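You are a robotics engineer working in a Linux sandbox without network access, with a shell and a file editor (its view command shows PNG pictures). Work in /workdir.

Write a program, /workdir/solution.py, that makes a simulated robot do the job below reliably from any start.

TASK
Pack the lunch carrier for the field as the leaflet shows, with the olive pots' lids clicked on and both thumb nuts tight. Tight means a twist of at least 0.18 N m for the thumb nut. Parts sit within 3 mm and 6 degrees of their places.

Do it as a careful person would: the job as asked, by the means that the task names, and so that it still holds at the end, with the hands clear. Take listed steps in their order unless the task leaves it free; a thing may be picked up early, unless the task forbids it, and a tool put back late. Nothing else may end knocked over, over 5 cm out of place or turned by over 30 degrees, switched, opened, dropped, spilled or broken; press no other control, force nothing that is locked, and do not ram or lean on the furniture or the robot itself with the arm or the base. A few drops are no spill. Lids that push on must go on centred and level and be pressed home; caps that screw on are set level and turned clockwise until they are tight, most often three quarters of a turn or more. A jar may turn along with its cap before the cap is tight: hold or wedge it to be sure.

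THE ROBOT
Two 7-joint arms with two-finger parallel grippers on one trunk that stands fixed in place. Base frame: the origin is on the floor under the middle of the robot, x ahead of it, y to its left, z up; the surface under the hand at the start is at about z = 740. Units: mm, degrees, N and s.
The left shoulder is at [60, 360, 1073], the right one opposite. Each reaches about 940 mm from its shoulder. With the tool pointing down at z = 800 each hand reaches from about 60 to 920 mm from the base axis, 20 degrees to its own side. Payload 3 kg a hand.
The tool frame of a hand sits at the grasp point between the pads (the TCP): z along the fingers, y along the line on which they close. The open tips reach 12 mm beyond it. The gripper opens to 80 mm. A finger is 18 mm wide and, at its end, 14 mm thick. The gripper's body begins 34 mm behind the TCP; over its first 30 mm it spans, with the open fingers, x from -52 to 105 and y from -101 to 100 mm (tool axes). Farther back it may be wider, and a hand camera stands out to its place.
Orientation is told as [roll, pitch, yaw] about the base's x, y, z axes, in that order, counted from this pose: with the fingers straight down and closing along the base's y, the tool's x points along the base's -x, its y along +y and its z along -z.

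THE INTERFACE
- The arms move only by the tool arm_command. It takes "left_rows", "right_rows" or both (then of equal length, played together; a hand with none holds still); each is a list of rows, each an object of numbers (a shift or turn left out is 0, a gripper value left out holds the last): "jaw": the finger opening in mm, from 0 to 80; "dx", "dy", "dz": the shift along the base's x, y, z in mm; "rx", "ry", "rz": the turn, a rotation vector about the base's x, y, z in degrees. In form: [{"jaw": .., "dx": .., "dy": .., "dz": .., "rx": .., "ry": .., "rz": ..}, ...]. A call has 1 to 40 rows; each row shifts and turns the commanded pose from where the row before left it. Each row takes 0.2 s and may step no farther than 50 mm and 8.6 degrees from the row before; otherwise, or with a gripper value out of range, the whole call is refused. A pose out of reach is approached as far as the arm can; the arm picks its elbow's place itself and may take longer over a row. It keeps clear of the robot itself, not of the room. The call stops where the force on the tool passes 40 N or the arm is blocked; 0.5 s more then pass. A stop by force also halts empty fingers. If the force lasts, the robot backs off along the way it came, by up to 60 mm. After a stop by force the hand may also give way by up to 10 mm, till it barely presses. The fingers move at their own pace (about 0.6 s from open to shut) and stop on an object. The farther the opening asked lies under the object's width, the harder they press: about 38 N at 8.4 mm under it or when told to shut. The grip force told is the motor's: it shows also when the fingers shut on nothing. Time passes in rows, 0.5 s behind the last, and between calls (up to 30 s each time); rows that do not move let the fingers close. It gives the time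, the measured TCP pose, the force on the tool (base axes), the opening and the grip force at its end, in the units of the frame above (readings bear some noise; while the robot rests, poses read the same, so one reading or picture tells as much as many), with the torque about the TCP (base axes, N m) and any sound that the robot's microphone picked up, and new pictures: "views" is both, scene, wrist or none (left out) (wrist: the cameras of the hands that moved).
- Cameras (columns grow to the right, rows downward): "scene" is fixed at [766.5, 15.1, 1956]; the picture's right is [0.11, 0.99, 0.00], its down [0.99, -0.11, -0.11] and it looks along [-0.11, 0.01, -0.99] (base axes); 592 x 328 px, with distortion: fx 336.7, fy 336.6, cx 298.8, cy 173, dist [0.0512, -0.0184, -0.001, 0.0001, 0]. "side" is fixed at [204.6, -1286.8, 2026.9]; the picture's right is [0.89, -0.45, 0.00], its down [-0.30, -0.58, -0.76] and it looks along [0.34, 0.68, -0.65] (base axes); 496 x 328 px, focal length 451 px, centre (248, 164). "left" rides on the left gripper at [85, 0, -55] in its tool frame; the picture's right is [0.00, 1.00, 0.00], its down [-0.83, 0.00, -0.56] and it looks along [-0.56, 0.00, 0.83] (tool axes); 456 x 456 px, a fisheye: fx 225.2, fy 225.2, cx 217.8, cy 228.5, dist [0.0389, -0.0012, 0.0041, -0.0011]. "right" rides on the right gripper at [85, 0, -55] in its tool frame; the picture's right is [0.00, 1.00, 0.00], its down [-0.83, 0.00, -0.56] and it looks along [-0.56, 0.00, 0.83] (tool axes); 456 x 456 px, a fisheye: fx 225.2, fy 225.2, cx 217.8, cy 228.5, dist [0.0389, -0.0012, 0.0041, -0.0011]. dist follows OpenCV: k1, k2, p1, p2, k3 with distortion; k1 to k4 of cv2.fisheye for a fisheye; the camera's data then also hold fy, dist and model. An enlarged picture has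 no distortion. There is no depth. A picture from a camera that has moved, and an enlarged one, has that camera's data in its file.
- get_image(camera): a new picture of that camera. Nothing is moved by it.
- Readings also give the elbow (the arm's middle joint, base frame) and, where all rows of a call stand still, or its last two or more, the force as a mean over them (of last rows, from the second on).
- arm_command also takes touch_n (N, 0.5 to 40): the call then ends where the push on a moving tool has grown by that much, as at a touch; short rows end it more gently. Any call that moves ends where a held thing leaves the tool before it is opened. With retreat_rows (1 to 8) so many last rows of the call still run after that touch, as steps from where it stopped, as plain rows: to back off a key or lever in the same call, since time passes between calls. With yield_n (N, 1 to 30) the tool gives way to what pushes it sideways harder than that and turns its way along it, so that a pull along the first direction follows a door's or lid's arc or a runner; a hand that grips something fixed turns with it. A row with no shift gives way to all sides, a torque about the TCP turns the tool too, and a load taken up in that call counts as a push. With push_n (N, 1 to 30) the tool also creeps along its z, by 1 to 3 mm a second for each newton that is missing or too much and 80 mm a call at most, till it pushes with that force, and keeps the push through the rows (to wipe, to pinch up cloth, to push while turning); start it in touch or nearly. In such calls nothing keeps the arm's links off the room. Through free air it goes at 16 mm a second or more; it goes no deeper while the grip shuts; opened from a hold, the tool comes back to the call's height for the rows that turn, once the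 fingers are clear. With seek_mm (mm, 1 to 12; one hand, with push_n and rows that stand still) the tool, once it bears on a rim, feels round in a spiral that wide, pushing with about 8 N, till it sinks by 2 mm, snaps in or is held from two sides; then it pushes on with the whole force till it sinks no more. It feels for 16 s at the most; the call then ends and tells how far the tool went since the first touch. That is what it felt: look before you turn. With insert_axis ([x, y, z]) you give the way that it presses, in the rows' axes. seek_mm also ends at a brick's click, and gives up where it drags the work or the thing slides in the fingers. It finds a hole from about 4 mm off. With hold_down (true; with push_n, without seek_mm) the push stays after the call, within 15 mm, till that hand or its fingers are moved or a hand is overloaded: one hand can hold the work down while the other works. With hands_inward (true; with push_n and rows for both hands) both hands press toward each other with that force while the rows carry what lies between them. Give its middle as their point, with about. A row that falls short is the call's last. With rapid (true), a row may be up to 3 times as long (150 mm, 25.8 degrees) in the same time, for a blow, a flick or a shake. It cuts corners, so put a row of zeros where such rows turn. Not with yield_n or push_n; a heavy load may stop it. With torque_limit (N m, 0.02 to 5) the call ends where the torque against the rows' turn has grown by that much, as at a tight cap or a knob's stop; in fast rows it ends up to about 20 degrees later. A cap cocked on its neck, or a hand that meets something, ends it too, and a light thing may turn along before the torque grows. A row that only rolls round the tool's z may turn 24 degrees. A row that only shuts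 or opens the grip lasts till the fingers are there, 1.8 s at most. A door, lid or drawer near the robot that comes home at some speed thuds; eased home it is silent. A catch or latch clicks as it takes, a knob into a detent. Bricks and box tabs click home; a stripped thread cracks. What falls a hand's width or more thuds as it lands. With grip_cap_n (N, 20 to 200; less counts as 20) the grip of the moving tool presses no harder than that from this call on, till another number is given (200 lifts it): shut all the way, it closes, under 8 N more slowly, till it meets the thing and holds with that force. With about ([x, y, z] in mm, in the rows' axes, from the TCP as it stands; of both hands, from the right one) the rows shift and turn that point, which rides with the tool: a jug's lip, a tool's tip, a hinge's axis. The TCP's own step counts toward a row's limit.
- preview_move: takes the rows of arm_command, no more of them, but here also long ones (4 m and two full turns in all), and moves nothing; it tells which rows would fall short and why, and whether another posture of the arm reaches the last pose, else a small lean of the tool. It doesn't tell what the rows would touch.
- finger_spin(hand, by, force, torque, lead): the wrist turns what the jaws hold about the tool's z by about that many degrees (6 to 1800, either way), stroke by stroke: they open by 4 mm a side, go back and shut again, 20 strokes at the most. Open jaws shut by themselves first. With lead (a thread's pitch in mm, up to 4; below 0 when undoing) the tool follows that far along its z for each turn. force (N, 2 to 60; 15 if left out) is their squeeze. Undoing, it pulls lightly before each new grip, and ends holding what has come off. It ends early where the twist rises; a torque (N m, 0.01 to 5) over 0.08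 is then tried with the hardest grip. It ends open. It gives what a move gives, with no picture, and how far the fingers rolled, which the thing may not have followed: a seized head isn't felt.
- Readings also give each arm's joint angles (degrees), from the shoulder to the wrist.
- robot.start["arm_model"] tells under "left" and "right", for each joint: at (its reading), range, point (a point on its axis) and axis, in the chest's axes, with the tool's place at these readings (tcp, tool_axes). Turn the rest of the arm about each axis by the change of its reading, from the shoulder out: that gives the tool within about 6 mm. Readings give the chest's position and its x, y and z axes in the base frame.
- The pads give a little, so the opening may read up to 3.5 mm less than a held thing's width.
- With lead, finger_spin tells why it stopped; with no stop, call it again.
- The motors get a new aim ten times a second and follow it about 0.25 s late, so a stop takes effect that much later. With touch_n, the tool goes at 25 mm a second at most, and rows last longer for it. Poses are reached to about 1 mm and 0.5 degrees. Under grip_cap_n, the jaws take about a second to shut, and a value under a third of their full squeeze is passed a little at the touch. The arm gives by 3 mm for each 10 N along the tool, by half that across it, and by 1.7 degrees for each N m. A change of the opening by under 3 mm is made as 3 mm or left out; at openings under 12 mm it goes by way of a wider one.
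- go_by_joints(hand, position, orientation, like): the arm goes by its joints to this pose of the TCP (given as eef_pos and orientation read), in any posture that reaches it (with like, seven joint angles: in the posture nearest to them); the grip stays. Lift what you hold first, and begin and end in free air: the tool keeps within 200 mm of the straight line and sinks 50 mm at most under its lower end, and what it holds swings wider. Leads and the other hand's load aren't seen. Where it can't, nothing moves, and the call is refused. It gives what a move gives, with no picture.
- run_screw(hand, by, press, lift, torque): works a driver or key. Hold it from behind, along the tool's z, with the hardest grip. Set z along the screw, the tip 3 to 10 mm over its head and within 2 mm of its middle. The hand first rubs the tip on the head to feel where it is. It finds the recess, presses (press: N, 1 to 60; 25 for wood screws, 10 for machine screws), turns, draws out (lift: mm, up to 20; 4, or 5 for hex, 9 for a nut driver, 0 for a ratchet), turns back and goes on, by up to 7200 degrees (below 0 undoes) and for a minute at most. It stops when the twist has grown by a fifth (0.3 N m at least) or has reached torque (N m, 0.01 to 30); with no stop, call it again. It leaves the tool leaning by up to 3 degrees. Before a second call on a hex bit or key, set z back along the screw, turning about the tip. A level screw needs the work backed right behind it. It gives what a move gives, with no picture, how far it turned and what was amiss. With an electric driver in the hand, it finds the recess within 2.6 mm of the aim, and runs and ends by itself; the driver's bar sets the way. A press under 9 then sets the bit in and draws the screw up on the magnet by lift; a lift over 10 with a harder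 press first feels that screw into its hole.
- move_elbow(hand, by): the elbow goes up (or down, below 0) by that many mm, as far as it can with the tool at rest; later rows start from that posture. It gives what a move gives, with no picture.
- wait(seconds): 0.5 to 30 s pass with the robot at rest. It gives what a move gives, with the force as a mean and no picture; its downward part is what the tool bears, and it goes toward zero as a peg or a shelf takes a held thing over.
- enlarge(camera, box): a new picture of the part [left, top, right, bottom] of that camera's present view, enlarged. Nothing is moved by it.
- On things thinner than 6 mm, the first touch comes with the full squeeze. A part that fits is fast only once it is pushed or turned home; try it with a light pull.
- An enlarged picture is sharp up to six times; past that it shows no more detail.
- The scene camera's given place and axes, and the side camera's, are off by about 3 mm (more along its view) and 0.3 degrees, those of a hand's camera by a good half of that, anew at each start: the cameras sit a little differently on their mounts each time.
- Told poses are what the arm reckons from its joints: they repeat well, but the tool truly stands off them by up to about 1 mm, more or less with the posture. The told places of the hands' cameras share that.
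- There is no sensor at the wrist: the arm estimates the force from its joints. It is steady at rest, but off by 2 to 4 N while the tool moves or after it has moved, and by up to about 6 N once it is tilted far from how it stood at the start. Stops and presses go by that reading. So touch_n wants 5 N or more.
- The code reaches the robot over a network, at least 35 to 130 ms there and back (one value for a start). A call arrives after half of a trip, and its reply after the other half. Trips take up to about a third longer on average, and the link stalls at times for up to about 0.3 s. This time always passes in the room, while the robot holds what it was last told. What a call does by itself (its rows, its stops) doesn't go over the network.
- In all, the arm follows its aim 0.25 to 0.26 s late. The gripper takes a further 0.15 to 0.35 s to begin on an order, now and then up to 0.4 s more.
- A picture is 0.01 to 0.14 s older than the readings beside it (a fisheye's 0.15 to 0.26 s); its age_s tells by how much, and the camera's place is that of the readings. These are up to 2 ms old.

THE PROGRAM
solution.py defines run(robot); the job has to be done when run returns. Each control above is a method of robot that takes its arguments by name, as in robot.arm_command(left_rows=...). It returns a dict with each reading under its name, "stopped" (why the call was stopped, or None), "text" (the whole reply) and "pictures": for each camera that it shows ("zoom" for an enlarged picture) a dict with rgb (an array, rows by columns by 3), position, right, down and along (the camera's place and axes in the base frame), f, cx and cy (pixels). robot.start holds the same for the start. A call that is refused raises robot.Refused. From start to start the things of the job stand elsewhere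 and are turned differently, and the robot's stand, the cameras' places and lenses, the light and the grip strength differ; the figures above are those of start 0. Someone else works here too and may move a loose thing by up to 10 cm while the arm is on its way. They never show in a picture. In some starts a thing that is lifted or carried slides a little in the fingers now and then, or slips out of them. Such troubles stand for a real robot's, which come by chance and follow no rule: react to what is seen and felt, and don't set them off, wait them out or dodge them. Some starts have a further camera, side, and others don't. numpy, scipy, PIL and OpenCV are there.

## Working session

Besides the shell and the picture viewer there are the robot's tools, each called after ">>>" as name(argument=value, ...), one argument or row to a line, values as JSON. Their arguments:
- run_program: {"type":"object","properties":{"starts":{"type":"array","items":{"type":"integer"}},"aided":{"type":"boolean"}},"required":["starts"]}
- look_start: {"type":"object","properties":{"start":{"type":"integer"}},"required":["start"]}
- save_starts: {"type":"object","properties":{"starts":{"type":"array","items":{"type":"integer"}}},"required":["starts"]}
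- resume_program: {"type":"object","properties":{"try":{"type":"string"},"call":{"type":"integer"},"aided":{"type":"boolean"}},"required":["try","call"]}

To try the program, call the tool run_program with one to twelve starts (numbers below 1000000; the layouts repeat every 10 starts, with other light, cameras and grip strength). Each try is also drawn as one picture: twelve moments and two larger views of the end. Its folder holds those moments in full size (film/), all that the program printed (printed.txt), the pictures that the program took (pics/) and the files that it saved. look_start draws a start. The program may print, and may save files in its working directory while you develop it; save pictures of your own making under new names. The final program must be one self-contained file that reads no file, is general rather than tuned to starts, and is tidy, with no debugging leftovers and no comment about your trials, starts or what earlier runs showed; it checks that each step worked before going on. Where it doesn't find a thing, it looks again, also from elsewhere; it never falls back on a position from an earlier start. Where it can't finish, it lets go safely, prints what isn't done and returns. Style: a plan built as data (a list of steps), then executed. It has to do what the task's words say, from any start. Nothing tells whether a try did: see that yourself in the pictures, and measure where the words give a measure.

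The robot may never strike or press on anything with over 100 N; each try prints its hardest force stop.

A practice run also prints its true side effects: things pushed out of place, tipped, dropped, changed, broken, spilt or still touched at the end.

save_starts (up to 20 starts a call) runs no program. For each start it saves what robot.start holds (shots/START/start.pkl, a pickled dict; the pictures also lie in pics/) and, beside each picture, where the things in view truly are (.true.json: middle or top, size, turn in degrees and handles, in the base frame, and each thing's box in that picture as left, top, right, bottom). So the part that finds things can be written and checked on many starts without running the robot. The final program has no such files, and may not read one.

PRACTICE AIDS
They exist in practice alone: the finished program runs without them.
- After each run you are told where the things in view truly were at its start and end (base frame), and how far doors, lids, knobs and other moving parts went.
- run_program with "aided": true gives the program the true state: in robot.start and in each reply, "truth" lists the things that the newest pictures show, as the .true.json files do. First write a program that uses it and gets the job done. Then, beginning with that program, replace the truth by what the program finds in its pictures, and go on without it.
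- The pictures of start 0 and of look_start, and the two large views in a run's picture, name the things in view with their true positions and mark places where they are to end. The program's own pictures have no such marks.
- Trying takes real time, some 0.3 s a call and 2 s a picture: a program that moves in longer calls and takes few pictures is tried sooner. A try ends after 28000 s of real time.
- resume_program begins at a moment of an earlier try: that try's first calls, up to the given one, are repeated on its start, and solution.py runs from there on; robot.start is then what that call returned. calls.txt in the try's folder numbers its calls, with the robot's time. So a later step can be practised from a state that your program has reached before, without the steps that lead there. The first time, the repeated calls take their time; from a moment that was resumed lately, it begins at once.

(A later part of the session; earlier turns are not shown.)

```bash
cd /workdir && ls && ls runs | tail -15 && wc -l src/*.py dev/*.py && cat src/e_packer.py
```

```text
__pycache__
dev
pics
runs
shots
solution.py
src
start0
tmp
022_start7
022_start8
022_start9
023_start10
023_start12
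024_start21
024_start22
024_start23
024_start24
024_start25
024_start26
024_start27
024_start28
024_start29
024_start30
    96 src/a_geometry.py
   121 src/b_parts.py
   204 src/c_seeing.py
   194 src/d_arm.py
   503 src/e_packer.py
   104 dev/aid.py
    58 dev/base0.py
    76 dev/base1.py
    48 dev/cal0.py
   118 dev/core1.py
    16 dev/data.py
    76 dev/debug.py
    20 dev/fake.py
    79 dev/fit.py
    11 dev/geo.py
     9 dev/geo2.py
    17 dev/mont.py
  1118 dev/prog.py
    90 dev/see.py
    14 dev/show.py
    25 dev/slides.py
    10 dev/sub.py
    22 dev/t.py
    32 dev/util.py
   384 dev/vis.py
  3445 total

# ---------------------------------------------------------------------------------------- the plan

@dataclass(frozen=True)
class Step:
    action: str             # a method of Packer
    hand: str
    name: str = ""          # of the part that it deals with
    kind: Kind = None
    on: str = "frame"       # the packed part that takes it
    at: tuple = (0, 0, 0)   # its seat on that part (x to the right, y ahead); for a slide, where the carrier goes
    within: float = 2.0     # how closely it has to sit; for a slide, how far from its first place it may end


# The carrier is slid to where both hands reach all of a tin, and back before the last tin is filled.
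WORK_PLACE = (760, 0, TABLE)
END_PLACE = (780, 6, TABLE)
PLAN = [
    Step("survey", "left"),
    Step("calibrate", "right", "right stud"),
    Step("calibrate", "left", "left stud"),
    Step("put", "left", "red tin", RED_TIN, at=(0, 0, 5), within=2.8),
    Step("slide", "left", "red tin", at=WORK_PLACE, within=150),
    Step("put", "left", "far right pepper", PEPPER, "red tin", (26, 26, 7)),
    Step("put", "left", "far left pepper", PEPPER, "red tin", (-26, 26, 7)),
    Step("put", "left", "near right pepper", PEPPER, "red tin", (26, -26, 7)),
    Step("put", "left", "near left pepper", PEPPER, "red tin", (-26, -26, 7)),
    Step("put", "right", "blue tin", BLUE_TIN, at=(0, 0, 55), within=2.8),
    Step("put", "right", "left pot", POT, "blue tin", (-31.5, 0, 7)),
    Step("put", "right", "right pot", POT, "blue tin", (31.5, 0, 7)),
    Step("put", "right", "left pot's lid", POT_LID, "left pot", (0, 0, 22), within=1.5),
    Step("press", "right", "left pot's lid"),
    Step("put", "right", "right pot's lid", POT_LID, "right pot", (0, 0, 22), within=1.5),
    Step("press", "right", "right pot's lid"),
    Step("put", "left", "cream tin", CREAM_TIN, at=(0, 0, 105), within=2.8),
    Step("slide", "left", "cream tin", at=END_PLACE, within=40),
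    Step("put", "right", "bread", BREAD, "cream tin", (0, 0, 7)),
    Step("put", "right", "carrier lid", COVER, "cream tin", (0, 0, 50)),
    Step("put", "left", "handle", HANDLE, at=(0, 0, 178), within=2.8),
    Step("put", "right", "right nut", NUT, "right stud", (0, 0, NUT_SEAT)),
    Step("tighten", "right", "right nut"),
    Step("put", "left", "left nut", NUT, "left stud", (0, 0, NUT_SEAT)),
    Step("tighten", "left", "left nut"),
]

TRIES = 6
HOLD = True
SEARCH = [0 * UP] * 2 + [radius * unit(137.5 * i) for i, radius in enumerate(np.linspace(0.9, 2.4, 12))]
FINGERTIP_GRIPS = [(0.04 * abs(pitch), hand_pose(POT_LID.height * UP, 0, pitch) @ pose((9 * np.sign(pitch), 0, -FINGERTIP)))
                   for pitch in LEANS]


# ---------------------------------------------------------------------------------------- the work

class Packer:
    """Keeps track of where things are and carries out the steps."""

    def __init__(self, robot):
        self.robot = robot
        self.arms = {side: Arm(robot, side) for side in ("left", "right")}
        self.loose = []         # things seen on the table
        self.first_seen = []    # the same, before anything was moved
        self.packed = {}        # the carrier's parts by name
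        self.home = None        # where the carrier stood at first
        self.tried = None       # the step whose part was last brought to its seat

    def do(self, step):
        for _ in range(TRIES):
            try:
                return getattr(self, step.action)(self.use(self.arms[step.hand]), step)
            except Trouble as trouble:
                print(f"{step.action} {step.name}: {trouble}")
                self.let_go()
        raise Trouble(f"gave up on: {step.action} {step.name}")

    def use(self, arm):
        self.other(arm).park()
        return arm

    def other(self, arm):
        return self.arms["right" if arm.side == "left" else "left"]

    def let_go(self):
        """Puts whatever is held down on the table and takes the hands up."""
        for arm, _ in itertools.product(self.arms.values(), range(3)):
            try:
                if arm.grip is not None:
                    self.set_down(arm, arm.place)
                if arm.held:
                    self.release(arm)
                arm.rise()
            except Trouble as trouble:
                print(f"letting go: {trouble}")

    # Finding things

    def scan(self, arm, kinds, level=TABLE):
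        """The things of these kinds that the hand's camera shows on a level, and the picture."""
        picture = arm.photo()
        middle = np.r_[picture.eye[:2] + 70 * unit(bearing(arm.place - picture.eye))[:2], level]
        wood = wood_tone(picture, middle)
        found = [f for kind in kinds for f in spot(picture, wood, kind, middle, 0.7 * (picture.eye[2] - level))]
        things = []
        for _, thing in sorted(found, key=lambda f: -f[0]):
            if picture.shows(thing.body()).mean() > 0.9 and all(t.room(thing.place) > 0.5 * thing.kind.radius for t in things):
                things.append(thing)
        return things, picture

    def behind_carrier(self, eye, thing):
        if not self.packed:
            return False
        top = max(t.place[2] + t.kind.height for t in self.packed.values() if t.kind is not STUD)
        sight = np.linspace(thing.place, thing.place + (eye - thing.place) * (top - TABLE) / (eye[2] - TABLE), 12)
        return self.packed["frame"].room(sight).min() < 5

    def refresh(self, arm):
        """Brings the list of loose things up to date with what the hand's camera shows."""
        wanted = {step.kind for step in PLAN if step.kind and step.name not in self.packed}
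        things, picture = self.scan(arm, [k for k in KINDS if k in wanted or not self.packed])
        things = [t for t in things if not self.behind_carrier(picture.eye, t)]
        self.loose = things + [old for old in self.loose
                               if (apart(old.place, picture.eye) > 90 or self.behind_carrier(picture.eye, old))
                               and all(t.room(old.place) > 0.5 * old.kind.radius for t in things)]

    def look_round(self, arm, x=740):
        for hand in (self.other(arm), arm):
            self.use(hand)
            for y in (370, 120):
                hand.rise()
                hand.go(hand_pose((x, y * hand.sign, 1080), 0), rest=3)
                self.refresh(hand)

    def find(self, arm, kind):
        """Measures the loose thing of a kind that is handiest; gives the arm that is to take it and the thing."""
        far = [740, 800, 660]
        for _ in range(8):
            known = [t for t in self.loose if t.kind is kind]
            if not known and not far:
                break
            if not known:
                self.look_round(arm, far.pop(0))
                continue
            thing = min(known, key=lambda t: apart(t.place, self.packed["frame"].place))
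            reach = [apart(thing.place, a.shoulder) - kind.radius for a in (arm, self.other(arm))]
            taker = self.use(arm if reach[0] < max(770, reach[1]) else self.other(arm))
            thing = self.find_again(taker, thing)
            if thing:
                return taker, thing
        raise Trouble(f"no {kind.name} is to be found")

    def find_again(self, arm, thing):
        """A loose thing as measured from straight above; None if it is no longer there."""
        arm.view(thing.place, 290)
        self.refresh(arm)
        for seen in [t for t in self.loose if t.kind is thing.kind and apart(t.place, thing.place) < 25]:
            found = arm.measure(seen.kind, seen.pose, 12)
            if found is not None:
                seen.pose = found
                return seen
            self.loose.remove(seen)
        return None

    def move_carrier(self, motion):
        for thing in self.packed.values():
            thing.pose = motion @ thing.pose

    def measure_packed(self, arm, thing, reach=10):
        """Where a part of the carrier stands now, from straight above; None if it isn't about where it was."""
        kind = thing.kind
        arm.view(thing.place + kind.height * UP, 90 + 2 * kind.radius)
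        found = arm.measure(kind, thing.pose, reach, (0, 1), edges=1 if kind.eared else None)
        if found is None and kind is STUD:
            nut = arm.measure(NUT, raised(thing.pose, NUT_SEAT), reach)
            return None if nut is None else raised(nut, -NUT_SEAT)
        return found

    def locate(self, arm, name):
        """Measures a packed part where it stands now; if it has moved, the carrier as well."""
        thing = self.packed[name]
        found = None if thing.kind is FRAME else self.measure_packed(arm, thing)
        if found is None or apart(origin(found), thing.place) > 1.5:
            self.locate_carrier(arm)
            if thing.kind in (FRAME, STUD):
                return
            found = self.measure_packed(arm, thing) if found is None else upright(origin(found), bearing(thing.pose[:3, 0]))
        if found is None:
            raise Trouble(f"the {name} isn't where it should be")
        thing.pose = found

    def locate_carrier(self, arm):
        """Measures the carrier by its two studs."""
        studs = [self.packed["left stud"], self.packed["right stud"]]
        for _ in range(3):
            left, right = (self.measure_packed(arm, stud) for stud in studs)
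            if left is not None and right is not None and abs(apart(origin(left), origin(right)) - 2 * STUD_OFFSET) < 2:
                carrier = upright(origin(left + right) / 2, bearing(origin(right - left)))
                return self.move_carrier(carrier @ inv(self.packed["frame"].pose))
            self.look_for_carrier(arm)
        raise Trouble("the carrier is not to be found")

    def look_for_carrier(self, arm):
        """Seeks the carrier far and wide by its uppermost rim, and its yaw by the metal that stands out from it."""
        top = [t for t in self.packed.values() if t.kind.radius > 60 and t.kind.eared][-1]
        for reach in (110, 20):
            arm.view(top.place, 330)
            picture = arm.photo()
            found, _ = fit(picture, top.kind.outline[:1], top.pose, reach)
            self.move_carrier(found @ inv(top.pose))
        yaw = ear_yaw(picture, wood_tone(picture, top.place), top.place + top.kind.height * UP)
        self.move_carrier(top.pose @ upright(0 * UP, wrap(yaw - bearing(top.pose[:3, 0]), 180)) @ inv(top.pose))

    # Choosing how to hold things

    def obstacles(self, skip):
        """Points of all other things, and of a fence behind the farthest parts, where the leaflet stands."""
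        fence = lattice([0], np.arange(-600, 601, 8), TABLE + np.array([20, 60, 100]))
        fence[:, 0] = np.max([np.where(abs(fence[:, 1] - t.place[1]) < 200, t.place[0] + t.kind.radius + 15, 880)
                              for t in self.first_seen + self.loose], axis=0)
        return np.concatenate([fence] + [t.body() for t in [*self.loose, *self.packed.values()] if t is not skip])

    def choose_grip(self, arm, kind, grips, stations, skip=None):
        """The grip with the most room at all stations (pose, jaw opening), and the part's pose to go with it at each."""
        points = self.obstacles(skip)
        turns = upright((0, 0, 0), np.array([0, 180]) if kind.eared else np.arange(0, 360, 5))
        best, choice = -2.0, None
        for cost, grip in sorted(grips, key=lambda g: g[0]):
            merit, poses, twist = 6 - cost, [], 0
            for station, gap in stations:
                if merit <= best:
                    break
                tools = station @ turns @ grip
                near = points[(apart(points, origin(station)) < 130 + kind.radius) & (points[:, 2] > origin(tools)[0, 2] - 20)]
                possible = arm.reaches(tools) & arm.reaches(arm.overhead(tools, grip), 3 if origin(station)[2] > TABLE + 2 else -15)
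                room = np.array([min(arm.clearance(t, gap, near), 9) if ok else -99 for t, ok in zip(tools, possible)])
                i = np.argmax(room - 0.002 * abs(arm.twist(tools) - twist))
                merit, twist = min(merit, room[i] - cost), arm.twist(tools[i])
                poses.append(station @ turns[i])
            if merit > best:
                best, choice = merit, (grip, *poses)
        if choice is None:
            raise Trouble(f"there is no room to handle the {kind.name}")
        return choice

    def carrier_track(self):
        """The frame at places along the way that it is slid."""
        frame = self.packed["frame"]
        return [Thing(FRAME, pose(way) @ frame.pose) for way in np.linspace(0 * UP, WORK_PLACE - frame.place, 5)]

    def free_poses(self, kind, near, arms):
        """Poses on the table for a part, clear of the others and in reach of these arms; the best first."""
        seen = np.concatenate([t.footprint() for t in self.first_seen])
        low, high = seen.min(0), seen.max(0)
        places = lattice(np.arange(low[0], high[0], 12), np.arange(low[1], high[1], 12), [TABLE])
        places = places[np.all([apart(places, arm.shoulder) < 780 for arm in arms], axis=0)]
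        rated = []
        for yaw in (0, 45, 90, 135) if kind.eared else (0,):
            points = places[:, None] + Thing(kind, upright((0, 0, 0), yaw)).footprint()
            room = np.min([t.room(points) for t in self.loose] + [t.room(points) - 10 for t in self.carrier_track()], axis=(0, 2))
            fine = (room > 6) & ((points[..., :2] >= low[:2]) & (points[..., :2] <= high[:2])).all((1, 2))
            rated += [(0.1 * apart(place, near) - min(r, 35), upright(place, yaw)) for place, r in zip(places[fine], room[fine])]
        return [place for _, place in sorted(rated, key=lambda r: r[0])]

    # Handling things

    def take(self, arm, thing, grip, opening):
        """Grips a thing where it stands, after a last look that it is still there."""
        kind, tool = thing.kind, thing.pose @ grip
        arm.travel(tool)
        arm.sounds = ""
        arm.jaw(opening)
        arm.descend(raised(tool, 30))
        if thing in self.loose:
            seen = arm.measure(kind, thing.pose, 8)
            if seen is None or apart(origin(seen), thing.place) > 4:
                raise Trouble(f"the {kind.name} has been moved")
        arm.descend(tool)
        arm.settle(tool)
        arm.jaw(kind.jaws[1], grip_cap_n=kind.squeeze)
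        if not arm.holds(kind):
            arm.jaw(opening)
            raise Trouble(f"the fingers haven't got the {kind.name}")
        arm.held = kind

    def lift(self, arm, thing, grip, opening):
        self.take(arm, thing, grip, opening)
        self.loose = [t for t in self.loose if t is not thing]
        arm.grip = grip
        arm.measure(arm.held, arm.pose @ inv(arm.grip), 9, (0, 2, 4), arm.pose)
        arm.rise()

    def allow_for_sliding(self, arm):
        arm.measure(arm.held, arm.pose @ inv(arm.grip), 9, (0, 2, 4), arm.pose)

    def insert(self, arm, seat):
        """Lowers the held part into its seat, feeling round where it catches on the way."""
        kind = arm.held
        ear_height = 0 if kind is HANDLE else 43
        height = TABLE + STUD_HEIGHT + 5 - ear_height - origin(seat)[2] if kind.eared else 25
        arm.travel(seat @ arm.grip)
        arm.descend(raised(seat @ arm.grip, height))
        for shift in SEARCH:
            self.allow_for_sliding(arm)
            goal = pose(shift) @ seat @ arm.grip
            arm.settle(raised(goal, height))
            arm.lower(height, 4)
            height = arm.place[2] - origin(goal)[2]
            if height < -2.8:
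                raise Trouble(f"the {kind.name} meets nothing in its seat")
            if height < 1.8:
                return
            arm.shift(8 * UP)
            height = arm.place[2] - origin(goal)[2]
        raise Trouble(f"the {kind.name} doesn't go into its seat")

    def release(self, arm):
        kind, carried_here = arm.held, arm.grip is not None
        arm.held = arm.grip = None
        if carried_here:
            arm.shift(2 * UP)
        arm.jaw(kind.jaws[3])
        arm.rise()

    def set_down(self, arm, near, arms=None):
        """Sets the held part down on a free place of the table."""
        kind = arm.held
        for place in self.free_poses(kind, near, arms or [arm])[:200:4]:
            try:
                _, goal = self.choose_grip(arm, kind, [(0, arm.grip)], [(place, max(kind.jaws[2:]))])
                break
            except Trouble:
                continue
        else:
            raise Trouble(f"there is no free place for the {kind.name}")
        arm.travel(goal @ arm.grip)
        arm.descend(raised(goal @ arm.grip, 20))
        arm.lower(20, 12)
        self.release(arm)
        self.loose.append(Thing(kind, goal))

    def move_aside(self, arm, thing, near, arms):
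        grip, thing.pose = self.choose_grip(arm, thing.kind, thing.kind.grips, [(thing.pose, thing.kind.jaws[0])], thing)
        self.lift(arm, thing, grip, thing.kind.jaws[0])
        self.set_down(arm, near, arms)

    # The steps

    def survey(self, arm, step):
        """Finds the parts on the table, and the frame among them."""
        for x in (740, 800, 660):
            self.look_round(arm, x)
            frames = [t for t in self.loose if t.kind is FRAME]
            if frames:
                break
        else:
            raise Trouble("the frame is not to be found")
        frame = self.find_again(self.use(self.arms["right"]), frames[0])
        if frame is None:
            raise Trouble("the frame has been moved")
        self.first_seen = [Thing(t.kind, t.pose) for t in self.loose]
        self.loose.remove(frame)
        self.home = frame.place.copy()
        carrier = upright(frame.place, wrap(bearing(frame.pose[:3, 0]) + 90, 180) - 90)
        self.packed = {"frame": Thing(FRAME, carrier),
                       "left stud": Thing(STUD, carrier @ pose((-STUD_OFFSET, 0, 0))),
                       "right stud": Thing(STUD, carrier @ pose((STUD_OFFSET, 0, 0)))}

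    def calibrate(self, arm, step):
        """Finds how the hand's camera sits on its mount, by looking at a stud from several sides."""
        stud = self.measure_packed(arm, self.packed[step.name])
        if stud is None:
            self.look_for_carrier(arm)
            raise Trouble("the stud isn't where it should be")
        tip = carried(stud, STUD_HEIGHT * UP)
        sightings = []
        for side, distance, pitch in ((95, 90, 0), (95, 130, 30), (95, 200, 0), (180, 230, 0), (180, 90, 0),
                                      (180, 130, 30), (265, 130, 30), (265, 200, 0), (265, 90, 0)):
            arm.view(tip, distance, bearing(tip - arm.shoulder) + side * arm.sign, (pitch, 15, 30))
            picture = arm.photo(tip, 15)
            seen, score = fit(picture, STUD.outline, stud, 10)
            if score > STUD.least_fit:
                sightings.append((picture, carried(seen, STUD_HEIGHT * UP)))
        if len(sightings) < 6:
            raise Trouble("the stud is not to be made out")
        mount, miss = solve_mount(sightings, tip)
        if miss > 1.2:
            raise Trouble("the views of the stud don't agree")
        arm.mount = mount

    def put(self, arm, step):
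        """Brings a part to its seat, and sets it right until a look shows that it sits there."""
        kind = step.kind
        for _ in range(5):
            thing = self.look_at_seat(arm, step) if self.tried is step else None
            if thing and apart(thing.place, origin(self.seat(step))) < step.within:
                self.packed[step.name] = thing
                for hand in self.arms.values():
                    hand.floor = max(hand.floor, thing.place[2] + kind.height + 16)
                return
            opening = kind.jaws[3] if thing else kind.jaws[0]
            if thing is None:
                self.tried = None
                self.locate(arm, step.on)
                taker, thing = self.find(arm, kind)
                if taker is not arm:
                    self.move_aside(taker, thing, arm.shoulder + [600, 0, 0], self.arms.values())
                    self.use(arm)
                    continue
            stations = [(self.seat(step), max(kind.jaws[2:]) - 2), (thing.pose, opening)]
            grip, seat, thing.pose = self.choose_grip(arm, kind, kind.grips, stations, thing)
            self.lift(arm, thing, grip, opening)
            self.tried = step
            self.insert(arm, seat)
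            self.release(arm)
        raise Trouble(f"the {kind.name} doesn't stay in its place")

    def seat(self, step):
        return self.packed[step.on].pose @ pose(step.at)

    def look_at_seat(self, arm, step):
        """The step's part as it stands in or beside its seat; None if it isn't there."""
        if step.at[2] < self.packed[step.on].kind.height / 2 and not step.kind.eared:
            self.locate(arm, step.on)
        found = self.measure_packed(arm, Thing(step.kind, self.seat(step)))
        if found is None or apart(origin(found), origin(self.seat(step))) > step.within:
            self.locate_carrier(arm)
            found = self.measure_packed(arm, Thing(step.kind, self.seat(step)))
        return None if found is None else Thing(step.kind, found)

    def slide(self, arm, step):
        """Slides the carrier over the table by the wall of its top tin."""
        tin = self.packed[step.name]
        goal = step.at - self.home
        way = self.home + goal * min(1, step.within / norm(goal)) - self.packed["frame"].place
        if norm(way) < 4:
            return
        for thing in list(self.loose):
            path = np.concatenate([thing.footprint() - share * way for share in (0.5, 0.75, 1)])
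            if self.packed["frame"].room(path).min() < 4:
                taker = self.use(min(self.arms.values(), key=lambda a: apart(a.shoulder, thing.place)))
                thing = self.find_again(taker, thing)
                if thing:
                    self.move_aside(taker, thing, thing.place, [taker])
        self.use(arm)
        grip, facing = self.choose_grip(arm, tin.kind, tin.kind.grips, [(tin.pose, 14)], tin)
        self.take(arm, Thing(tin.kind, facing), grip, tin.kind.jaws[0])
        arm.shift(way, step=4)
        self.move_carrier(pose(way))
        self.release(arm)
        self.locate_carrier(arm)

    def press(self, arm, step):
        """Presses a pot's lid with the shut fingertips, harder and harder, until it snaps on."""
        lid = self.packed[step.name]
        if "snap" not in arm.sounds:
            grip, turned = self.choose_grip(arm, POT_LID, FINGERTIP_GRIPS, [(lid.pose, 0)], lid)
            arm.travel(turned @ grip)
            arm.jaw(0, grip_cap_n=20)
            arm.descend(raised(turned @ grip, 8))
            free = arm.force[2]
            arm.lower(8, 4)
            for _ in range(12):
                if "snap" in arm.sounds or arm.force[2] - free > 30:
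                    break
                arm.shift(-2.5 * UP, step=1)
            arm.shift(35 * UP)
            arm.rise()
        if "snap" not in arm.sounds:
            raise Trouble("the lid hasn't snapped on")

    def tighten(self, arm, step):
        """Spins a nut down its stud until it is tight, while the other hand holds the carrier still."""
        nut, helper = self.packed[step.name], self.other(arm)
        self.locate(arm, step.name)
        if HOLD:
            self.use(helper)
            bar_end = Thing(BAR_END, self.packed[f"{helper.side} stud"].pose)
            self.take(helper, bar_end, upright(0 * UP, 90 - 90 * helper.sign) @ BAR_END.grips[0][1], BAR_END.jaws[0])
        grip, turned = self.choose_grip(arm, NUT, NUT.grips, [(nut.pose, NUT.jaws[0])], nut)
        self.take(arm, Thing(NUT, turned), grip, NUT.jaws[0])
        for _ in range(9):
            reply = arm.read(self.robot.finger_spin(hand=arm.side, by=360, force=15, torque=0.26, lead=0.8))
            print("  spin", reply.get("fingers rolled"), reply.get("strokes"), arm.place, reply["clock"], arm.force, reply[helper.side + "_wrist_force"])
            arm.measure(NUT, nut.pose, 8, (0, 1))
            if reply["stopped"]:
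                break
        self.let_go()
        if "torque asked for" not in (reply["stopped"] or ""):
            raise Trouble("the nut isn't tight")


def run(robot):
    packer = Packer(robot)
    left = list(PLAN)
    try:
        while left:
            packer.do(left[0])
            left.pop(0)
    except (Trouble, robot.Refused) as trouble:
        print(trouble)
        packer.let_go()
        print("Not done:", "; ".join(f"{step.action} {step.name}" for step in left))
    for arm in packer.arms.values():
        arm.park()
```

```bash
cd /workdir && cat src/a_geometry.py src/b_parts.py src/d_arm.py
```

```text
"""Packs the lunch carrier as its leaflet shows.

Lengths are in mm, angles in degrees. A pose is a 4x4 matrix in the base frame. A part's own frame
sits in the middle of its foot, with x along its ears or its bar.

The hand cameras find the parts by colour and measure them by their outlines. The arms lower
everything by touch, and each step is looked over before the next begins.
"""
import itertools
from dataclasses import dataclass

import cv2
import numpy as np
from numpy.linalg import inv, norm
from scipy.ndimage import gaussian_filter1d
from scipy.optimize import least_squares
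from scipy.spatial.transform import Rotation


class Trouble(Exception):
    """Something did not go as expected; the step may be tried again."""


# ---------------------------------------------------------------------------------------- geometry

UP = np.array([0.0, 0.0, 1.0])
TABLE = 740.0


def unit(angle):
    angle = np.radians(angle)
    return np.stack([np.cos(angle), np.sin(angle), 0 * angle], -1)


def bearing(v):
    return np.degrees(np.arctan2(v[..., 1], v[..., 0]))


def wrap(angle, period=360):
    return (angle + period / 2) % period - period / 2


def pose(shift=(0, 0, 0), turn=(0, 0, 0)):
    """The pose (or poses) with this position and rotation vector."""
    shift, turn = np.broadcast_arrays(np.asarray(shift, float), np.asarray(turn, float))
    result = np.zeros(shift.shape[:-1] + (4, 4))
    result[..., :3, :3] = Rotation.from_rotvec(turn.copy(), degrees=True).as_matrix()
    result[..., :3, 3] = shift
    result[..., 3, 3] = 1
    return result


def upright(position, yaw=0.0):
    return pose(position, np.multiply.outer(yaw, UP))


def hand_pose(position, yaw, pitch=0.0, roll=0.0):
    """A tool pose from the angles in which the robot tells it."""
    return upright(position, yaw) @ pose(turn=(0, pitch, 0)) @ pose(turn=(roll, 0, 0)) @ pose(turn=(0, 180, 0))


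def origin(frame):
    return frame[..., :3, 3]


def rotation_vector(frame):
    return Rotation.from_matrix(frame[:3, :3]).as_rotvec(degrees=True)


def carried(frame, points):
    """Points given in a frame, in the axes that the frame is given in."""
    return np.asarray(points, float) @ frame[:3, :3].T + origin(frame)


def raised(frame, by):
    return pose(by * UP) @ frame


def at_height(frame, z):
    return raised(frame, z - origin(frame)[2])


def apart(a, b):
    """The distance between points as seen from above."""
    return norm(np.asarray(a)[..., :2] - np.asarray(b)[..., :2], axis=-1)


def rings(*circles, x=0.0):
    """Points on level circles (radius, height) round an upright axis through (x, 0)."""
    return np.concatenate([r * unit(np.linspace(0, 360, int(24 + 2.5 * r), endpoint=False)) + [x, 0, h]
                           for r, h in circles])


def lattice(*axes):
    return np.array(list(itertools.product(*axes)), float)


# ------------------------------------------------------------------------------------------- parts

STUD_OFFSET = 79.0      # from the carrier's middle to either rod
STUD_HEIGHT = 190.0
NUT_SEAT = 186.5        # where a nut rests before it is turned
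TIN_RADIUS = 65.3


@dataclass(frozen=True, eq=False)
class Kind:
    """What is known of a kind of part: its shape, its looks and how it is held."""
    name: str
    radius: float           # of its footprint
    body: np.ndarray        # points that the hand has to keep clear of
    marks: tuple            # for spotting: (height, least score, [(colour, from radius, to radius, weight)])
    outline: list           # for measuring: [(shade that is stronger inside, samples, points of a convex shape)]
    grips: list = ()        # [(cost, the tool's pose in the part's frame)]
    jaws: tuple = ()        # opening to approach with, to ask for, to read when held, to let go with
    squeeze: float = 20     # N
    eared: bool = False     # goes over both rods, so its yaw counts
    least_fit: float = 0.22

    @property
    def height(self):
        return self.body[:, 2].max()


def round_grips(tip, pitches, offsets=(0,)):
    """Grips across a round part with the fingertips at this height, leaning and off-centre."""
    grips = []
    for pitch, offset in itertools.product(pitches, offsets):
        cos, sin, _ = unit(pitch)
        grips.append((0.04 * abs(pitch) + 0.15 * abs(offset), hand_pose((6 * sin - offset, 0, tip + 12 * cos), 0, pitch)))
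    return grips


def tin(name, marks, shade):
    """A tin is pinched by its wall, with the camera over the nearer ear."""
    ears = [edge for x in (-STUD_OFFSET, STUD_OFFSET)
            for edge in (("cool", 24, rings((10.8, 45.5), x=x)), ("warm", 24, rings((5.4, 45.5), x=x)))]
    grips = [(0.1 * abs(abs(angle - 90) - 23),
              hand_pose(63.5 * unit(angle) + 48 * UP, angle + 90 * np.sign(90 - angle))) for angle in (55, 67, 113, 125)]
    return Kind(name, TIN_RADIUS, rings((62, 54), (62, 44), (62, 30), (66, 54), (65, 30), (65, 10)), marks,
                [(shade, 120, rings((65.1, 53), (64, 0)))] + ears, grips, (20, 0, 4.5, 14), 200, eared=True)


LEANS = (0, -5, 5, -10, 10, -15, 15)

FRAME = Kind("frame", 64, rings((64, 4)),
             (4, 0.66, [("pale", 0, 60, 0.5), ("pale", 0, 10, 0.5), ("pale", 68, 76, -1)]),
             [("cool", 120, rings((64.2, 4), (64.2, 0)))]
             + [("cool", 40, lattice((58 * side, 90.5 * side), (-12, 12), [4])) for side in (-1, 1)], eared=True)
RED_TIN = tin("red tin", (45, 0.5, [("red", 0, 62, 1), ("red", 72, 80, -1)]), "red")
BLUE_TIN = tin("blue tin", (45, 0.5, [("blue", 0, 62, 1), ("blue", 72, 80, -1)]), "cool")
CREAM_TIN = tin("cream tin", (50, 0.7, [("pale", 54, 64, 0.6), ("pale", 0, 20, 0.4), ("pale", 72, 80, -1)]), "cool")
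PEPPER = Kind("pepper", 20.5, rings((18.5, 36), (20.5, 26), (20.5, 15)),
              (32, 0.55, [("yellow", 15, 20, 1), ("yellow", 0, 9, -0.7), ("yellow", 25, 29, -0.7)]),
              [("green", 100, rings((16.5, 3), (20.4, 17), (20.4, 24), (18, 35))), ("red", 50, rings((13.6, 36)))],
              round_grips(21, LEANS, (0, -4, 4)), (55, 30, 38.5, 43))
POT = Kind("olive pot", 24, rings((24, 28), (24, 15)),
           (26, 0.6, [("cool", 0, 22, 0.6), ("dark", 0, 20, 0.4), ("cool", 28, 34, -1)]),
           [("light", 80, rings((23.8, 28))), ("dark", 80, rings((22.4, 28)))],
           round_grips(20, LEANS, (0, -4, 4)), (62, 39, 47, 52), least_fit=0.45)
POT_LID = Kind("pot lid", 27, rings((27.3, 10), (27.3, 3)),
               (8, 0.55, [("green", 0, 26, 1), ("green", 31, 35, -0.7)]),
               [("green", 100, rings((26.6, 9.5), (26.6, 0)))],
               round_grips(3.5, LEANS, (0, -4, 4)), (68, 46, 54, 59), least_fit=0.4)
BREAD = Kind("bread", 53, rings((53, 12), (46, 23), (36, 23)),
             (18, 0.44, [("crust", 32, 49, 1), ("crust", 0, 20, -0.7), ("crust", 58, 64, -0.7)]),
             [("crust", 120, rings((51.5, 12), (48, 20), (48, 4))), ("hole", 80, rings((28, 12)))],
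             round_grips(7, LEANS), (12, 29, 25, 15))
COVER = Kind("carrier lid", 66, np.concatenate([rings((66, 9)), rings((12.5, 22))]),
             (12, 0.7, [("pale", 25, 62, 0.6), ("dark", 0, 9, 0.4), ("pale", 70, 78, -1)]),
             [("light", 120, rings((65.1, 6))), ("dark", 60, rings((12.8, 21), (12.8, 10)))],
             round_grips(12, LEANS), (40, 16, 25.5, 31))
HANDLE = Kind("handle", 12, np.concatenate([lattice(np.arange(-42, 43, 6), (-7, 7), (20, 41)), lattice(np.arange(-91, 92, 7), (-12, 12), [4])]),
              (5, 0.7, []),
              [("cool", 160, lattice((-91, 91), (-12, 12), (0, 4)))]
              + [("warm", 16, rings((2.9, 4), x=x)) for x in (-STUD_OFFSET, STUD_OFFSET)],
              [(0.04 * abs(roll) + 0.1 * abs(x), hand_pose((x, 0, 34), 0, 0, roll) @ pose(-4 * UP))
               for roll in (0, -6, 6, -12, 12) for x in (0, -12, 12)], (30, 0, 14, 26), 200, eared=True)
NUT = Kind("thumb nut", 13, rings((13, 13)),
           (11, 0.6, [("yellow", 4, 12, 1), ("yellow", 17, 23, -1.5), ("dark", 4, 12, -0.3)]),
           [("yellow", 80, rings((12.5, 13), (12.5, 0))), ("dark", 30, rings((2.55, 13)))],
           round_grips(4, (0,)), (40, 0, 25, 32), 25, least_fit=0.45)
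KINDS = (FRAME, RED_TIN, BLUE_TIN, CREAM_TIN, PEPPER, POT, POT_LID, BREAD, COVER, HANDLE, NUT)

# From above, a stud's tip is a grey disc in a faintly beige chamfer on the grey shoulder of its rod.
STUD = Kind("stud", 4.5, rings(*lattice([4.5], np.arange(10, 191, 9))), (),
            [(shade, 40, rings((1.48, STUD_HEIGHT))) for shade in ("grey", None)]
            + [(shade, 40, rings((2.5, STUD_HEIGHT - 1))) for shade in ("beige", None)], least_fit=0.32)

# The end of the handle's bar, from the foot of its stud. The hand leans out of the other one's way.
BAR_END = Kind("handle's end", 12, rings((12, 182)), (), [], [(0, hand_pose((-5, 0, 186), 0, -25))], (44, 0, 24.5, 44), 25)


@dataclass(eq=False)
class Thing:
    kind: Kind
    pose: np.ndarray

    @property
    def place(self):
        return origin(self.pose)

    def body(self):
        return carried(self.pose, self.kind.body)

    def footprint(self):
        points = level_grid(self.place, 96, 6).reshape(-1, 3)
        return points[self.room(points) < 3]

    def room(self, points):
        """How far these points lie outside its footprint, ears and bar included."""
        local = carried(inv(self.pose), points)[..., :2]
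        room = norm(local, axis=-1) - self.kind.radius
        if self.kind.eared:
            room = np.minimum(room, np.hypot(np.maximum(abs(local[..., 0]) - STUD_OFFSET, 0), local[..., 1]) - 13)
        return room


# -------------------------------------------------------------------------------------------- arms

FINGERTIP = 12.0    # beyond the TCP


def box_distance(*excess):
    excess = np.stack(np.broadcast_arrays(*excess))
    return norm(np.maximum(excess, 0), axis=0) + np.minimum(excess.max(0), 0)


class Arm:
    """One arm with its gripper and camera."""

    def __init__(self, robot, side):
        self.robot, self.side, self.sign = robot, side, 1 if side == "left" else -1
        self.shoulder = np.array([60, 360 * self.sign, 1073.0])
        self.held = None            # the kind of part in the fingers
        self.grip = None            # the tool's pose in that part's frame, while it is carried
        self.seen_held = None       # that part's pose in the tool's frame, as the camera last saw it
        self.mount = pose()         # how the camera sits off its told pose
        self.sounds = ""
        self.floor = TABLE + STUD_HEIGHT + 16   # fingertips and whatever they hold travel above this
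        self.read(robot.start)
        self.lens = robot.start["pictures"][side]
        self.lens_on_tool = inv(self.pose) @ camera_pose(self.lens)

    def read(self, reply):
        self.pose = hand_pose(reply[f"{self.side}_eef_pos"], *reply[f"{self.side}_orientation"][::-1])
        self.gap = reply[f"{self.side}_finger_gap"]
        self.force = np.array(reply[f"{self.side}_wrist_force"])
        self.sounds += " ".join(line for line in reply["text"].splitlines() if line.startswith("heard"))
        return reply

    @property
    def place(self):
        return origin(self.pose)

    def twist(self, tool):
        """How far the wrist's last joint is from the middle of its range."""
        return wrap(bearing(tool[..., :3, 1]) - 90 - bearing(origin(tool) - self.shoulder) + 45 * self.sign)

    def slack(self, tool):
        """How much reach the arm has to spare."""
        axis = tool[..., :3, 2]
        to_wrist = origin(tool) - 207 * axis - self.shoulder
        along = (to_wrist * axis).sum(-1)
        return 719.4 - np.hypot(along, np.sqrt((to_wrist ** 2).sum(-1) - along ** 2) - 88)

    def reaches(self, tool, spare=6):
        return (self.slack(tool) > spare) & (abs(self.twist(tool)) < 150)

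    def clearance(self, tool, gap, points):
        """The least distance of these points from fingers, gripper body, camera and wrist."""
        x, y, z = carried(inv(tool), points).T
        flare = ramp(-z, 5, 22)
        return np.min([
            box_distance(abs(x) - 9 - 1.5 * flare, np.maximum(gap / 2 - abs(y), abs(y) - gap / 2 - 14 - 11.5 * flare), z - FINGERTIP),
            box_distance(abs(x) - 20 - 12 * ramp(-z, 34, 74), abs(y) - 101, z + 34),
            box_distance(abs(x + 40) - 12, abs(y) - 18, z + 43),
            box_distance(abs(x - 60) - 45, abs(y) - 13, z + 48),
            box_distance(np.hypot(x, y) - 46, z + 106),
            box_distance(abs(x) - 35, abs(y - 45 * self.sign) - 47, z + 108)], initial=99)

    def command(self, rows, **options):
        """Plays rows, as many as there are; tells whether a touch ended them."""
        for first in range(0, len(rows), 40):
            reply = self.read(self.robot.arm_command(**{f"{self.side}_rows": rows[first:first + 40]}, **options))
            if self.held and not self.holds(self.held):
                lost, self.held, self.grip = self.held, None, None
                raise Trouble(f"the {lost.name} has left the fingers")
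            if reply["stopped"] and "touch_n" not in options:
                raise Trouble(reply["stopped"])
            if reply["stopped"]:
                return True
        return False

    def holds(self, kind):
        return abs(self.gap - kind.jaws[2]) < 3.2

    def jaw(self, opening, **options):
        self.command([{"jaw": float(opening)}], **options)

    def shift(self, by, step=10.0, **options):
        count = int(np.ceil(norm(by) / step))
        return self.command([dict(zip(("dx", "dy", "dz"), map(float, np.divide(by, count))))] * count, **options)

    def angles(self, tool):
        """Yaw, pitch and roll, the yaw taken within the wrist's range."""
        angles = Rotation.from_matrix((tool @ pose(turn=(0, 180, 0)))[:3, :3]).as_euler("ZYX", degrees=True)
        middle = bearing(origin(tool) - self.shoulder) - 45 * self.sign
        return np.r_[wrap(angles[0] - middle) + middle, angles[1:]]

    def go(self, goal, step=40.0, rest=2, **options):
        """Moves to a pose, as straight as the arm's reach allows, and rests there for some rows."""
        start, end = np.r_[self.place, self.angles(self.pose)], np.r_[origin(goal), self.angles(goal)]
        count = int(norm((end - start) / np.repeat([step, 7.5], 3))) + 1
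        path = [self.pose] + [self.drawn_in(hand_pose(p[:3], *p[3:])) for p in np.linspace(start, end, count + 1)[1:]]
        rows = [dict(zip(("dx", "dy", "dz", "rx", "ry", "rz"), map(float, np.r_[origin(b) - origin(a), rotation_vector(b @ inv(a))])))
                for a, b in zip(path, path[1:])]
        touched = self.command(rows + [{"dx": 0.0}] * rest, **options)
        if not touched and max(self.off(path[-1])) > 6:
            raise Trouble(f"the {self.side} arm doesn't reach {origin(goal).round()}")
        return touched

    def off(self, goal):
        """By how many mm and degrees the tool is off a pose."""
        return norm(origin(goal) - self.place), norm(rotation_vector(inv(self.pose) @ goal))

    def settle(self, goal):
        """Takes out what is left of the error after a move."""
        for _ in range(3):
            if max(np.divide(self.off(goal), (0.5, 0.35))) > 1:
                self.go(goal, step=5)

    def overhead(self, tool, grip=None):
        """The pose (or poses) at travel height over this one."""
        grip = self.grip if grip is None else grip
        top = tool.copy()
        top[..., 2, 3] = np.maximum(top[..., 2, 3], self.floor + (FINGERTIP if grip is None else max(FINGERTIP, grip[2, 3])))
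        return top

    def drawn_in(self, tool):
        return pose(unit(bearing(self.shoulder - origin(tool))) * max(0, 3 - self.slack(tool))) @ tool

    def rise(self):
        top = self.overhead(self.pose)
        if origin(top)[2] - self.place[2] > 70:
            self.shift(50 * UP)
        if origin(top)[2] - self.place[2] > 3:
            self.go(top, step=30, rest=1)

    def travel(self, goal):
        """Goes up, and across to above the goal."""
        self.rise()
        self.go(self.overhead(goal))

    def descend(self, goal):
        """Comes down through what should be free air."""
        for _ in range(2):
            if not self.go(goal, step=5, touch_n=7):
                return
            self.shift(4 * UP)
        raise Trouble("something is in the way")

    def lower(self, height, beyond):
        """Feels its way down over this height and a little beyond, slowly at first and at last."""
        levels = np.minimum.accumulate([height, max(height - 24, 8), 8, -beyond])
        for drop, step in zip(-np.diff(levels), (1.5, 5, 1)):
            if drop > 0.2 and self.shift(-drop * UP, step, touch_n=5):
                return

    def park(self):
        rest = hand_pose((520, 420 * self.sign, 1050), 0)
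        if norm(origin(rest) - self.place) > 20:
            self.travel(rest)

    def view(self, point, distance, yaw=None, pitches=(0, 15, 30)):
        """Brings the camera straight over a point, turned as near to the yaw as the arm allows."""
        yaw = self.angles(self.pose)[0] if yaw is None else yaw
        yaws = np.arange(0, 360, 5.0)
        for pitch in pitches:
            tools = hand_pose((0, 0, 0), yaws, pitch)
            tools[:, :3, 3] = point + distance * UP - origin(tools @ self.lens_on_tool)
            tools = self.overhead(tools)
            possible = self.reaches(tools, 10)
            if possible.any():
                self.rise()
                return self.go(tools[possible][abs(wrap(yaws[possible] - yaw)).argmin()], rest=3)
        raise Trouble(f"the {self.side} camera can't get over {np.round(point)}")

    def photo(self, point=None, radius=0.0):
        """A picture from where the arm rests: the whole view, or enlarged round a point."""
        if point is not None:
            expected = Picture(self.lens, self.pose @ self.lens_on_tool)
            half = max(38, radius * self.lens["f"] / norm(point - expected.eye))
            if half < 130:
                size = np.array(expected.tone.shape[1::-1])
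                middle = np.clip(expected.project(point), half, size - half)
                box = [int(edge) for edge in np.r_[middle - half, middle + half]]
                data = self.robot.enlarge(camera=self.side, box=box)["pictures"]["zoom"]
                return Picture(data, camera_pose(data) @ self.mount)
        data = self.robot.get_image(camera=self.side)["pictures"][self.side]
        return Picture(data, camera_pose(data) @ self.mount)

    def measure(self, kind, guess, reach, free=None, axes=None, edges=None):
        """A part's pose by its outline (or the first few edges of it) in a close picture; None if it isn't there."""
        outline = kind.outline[:edges]
        points = carried(guess, np.concatenate([points for _, _, points in outline]))
        middle = (points.min(0) + points.max(0)) / 2
        picture = self.photo(middle, norm(points - middle, axis=1).max() + reach + 3)
        found, score = fit(picture, outline, guess, reach, free or ((0, 1, 5) if kind.eared else (0, 1)), axes)
        return found if score > kind.least_fit else None
```

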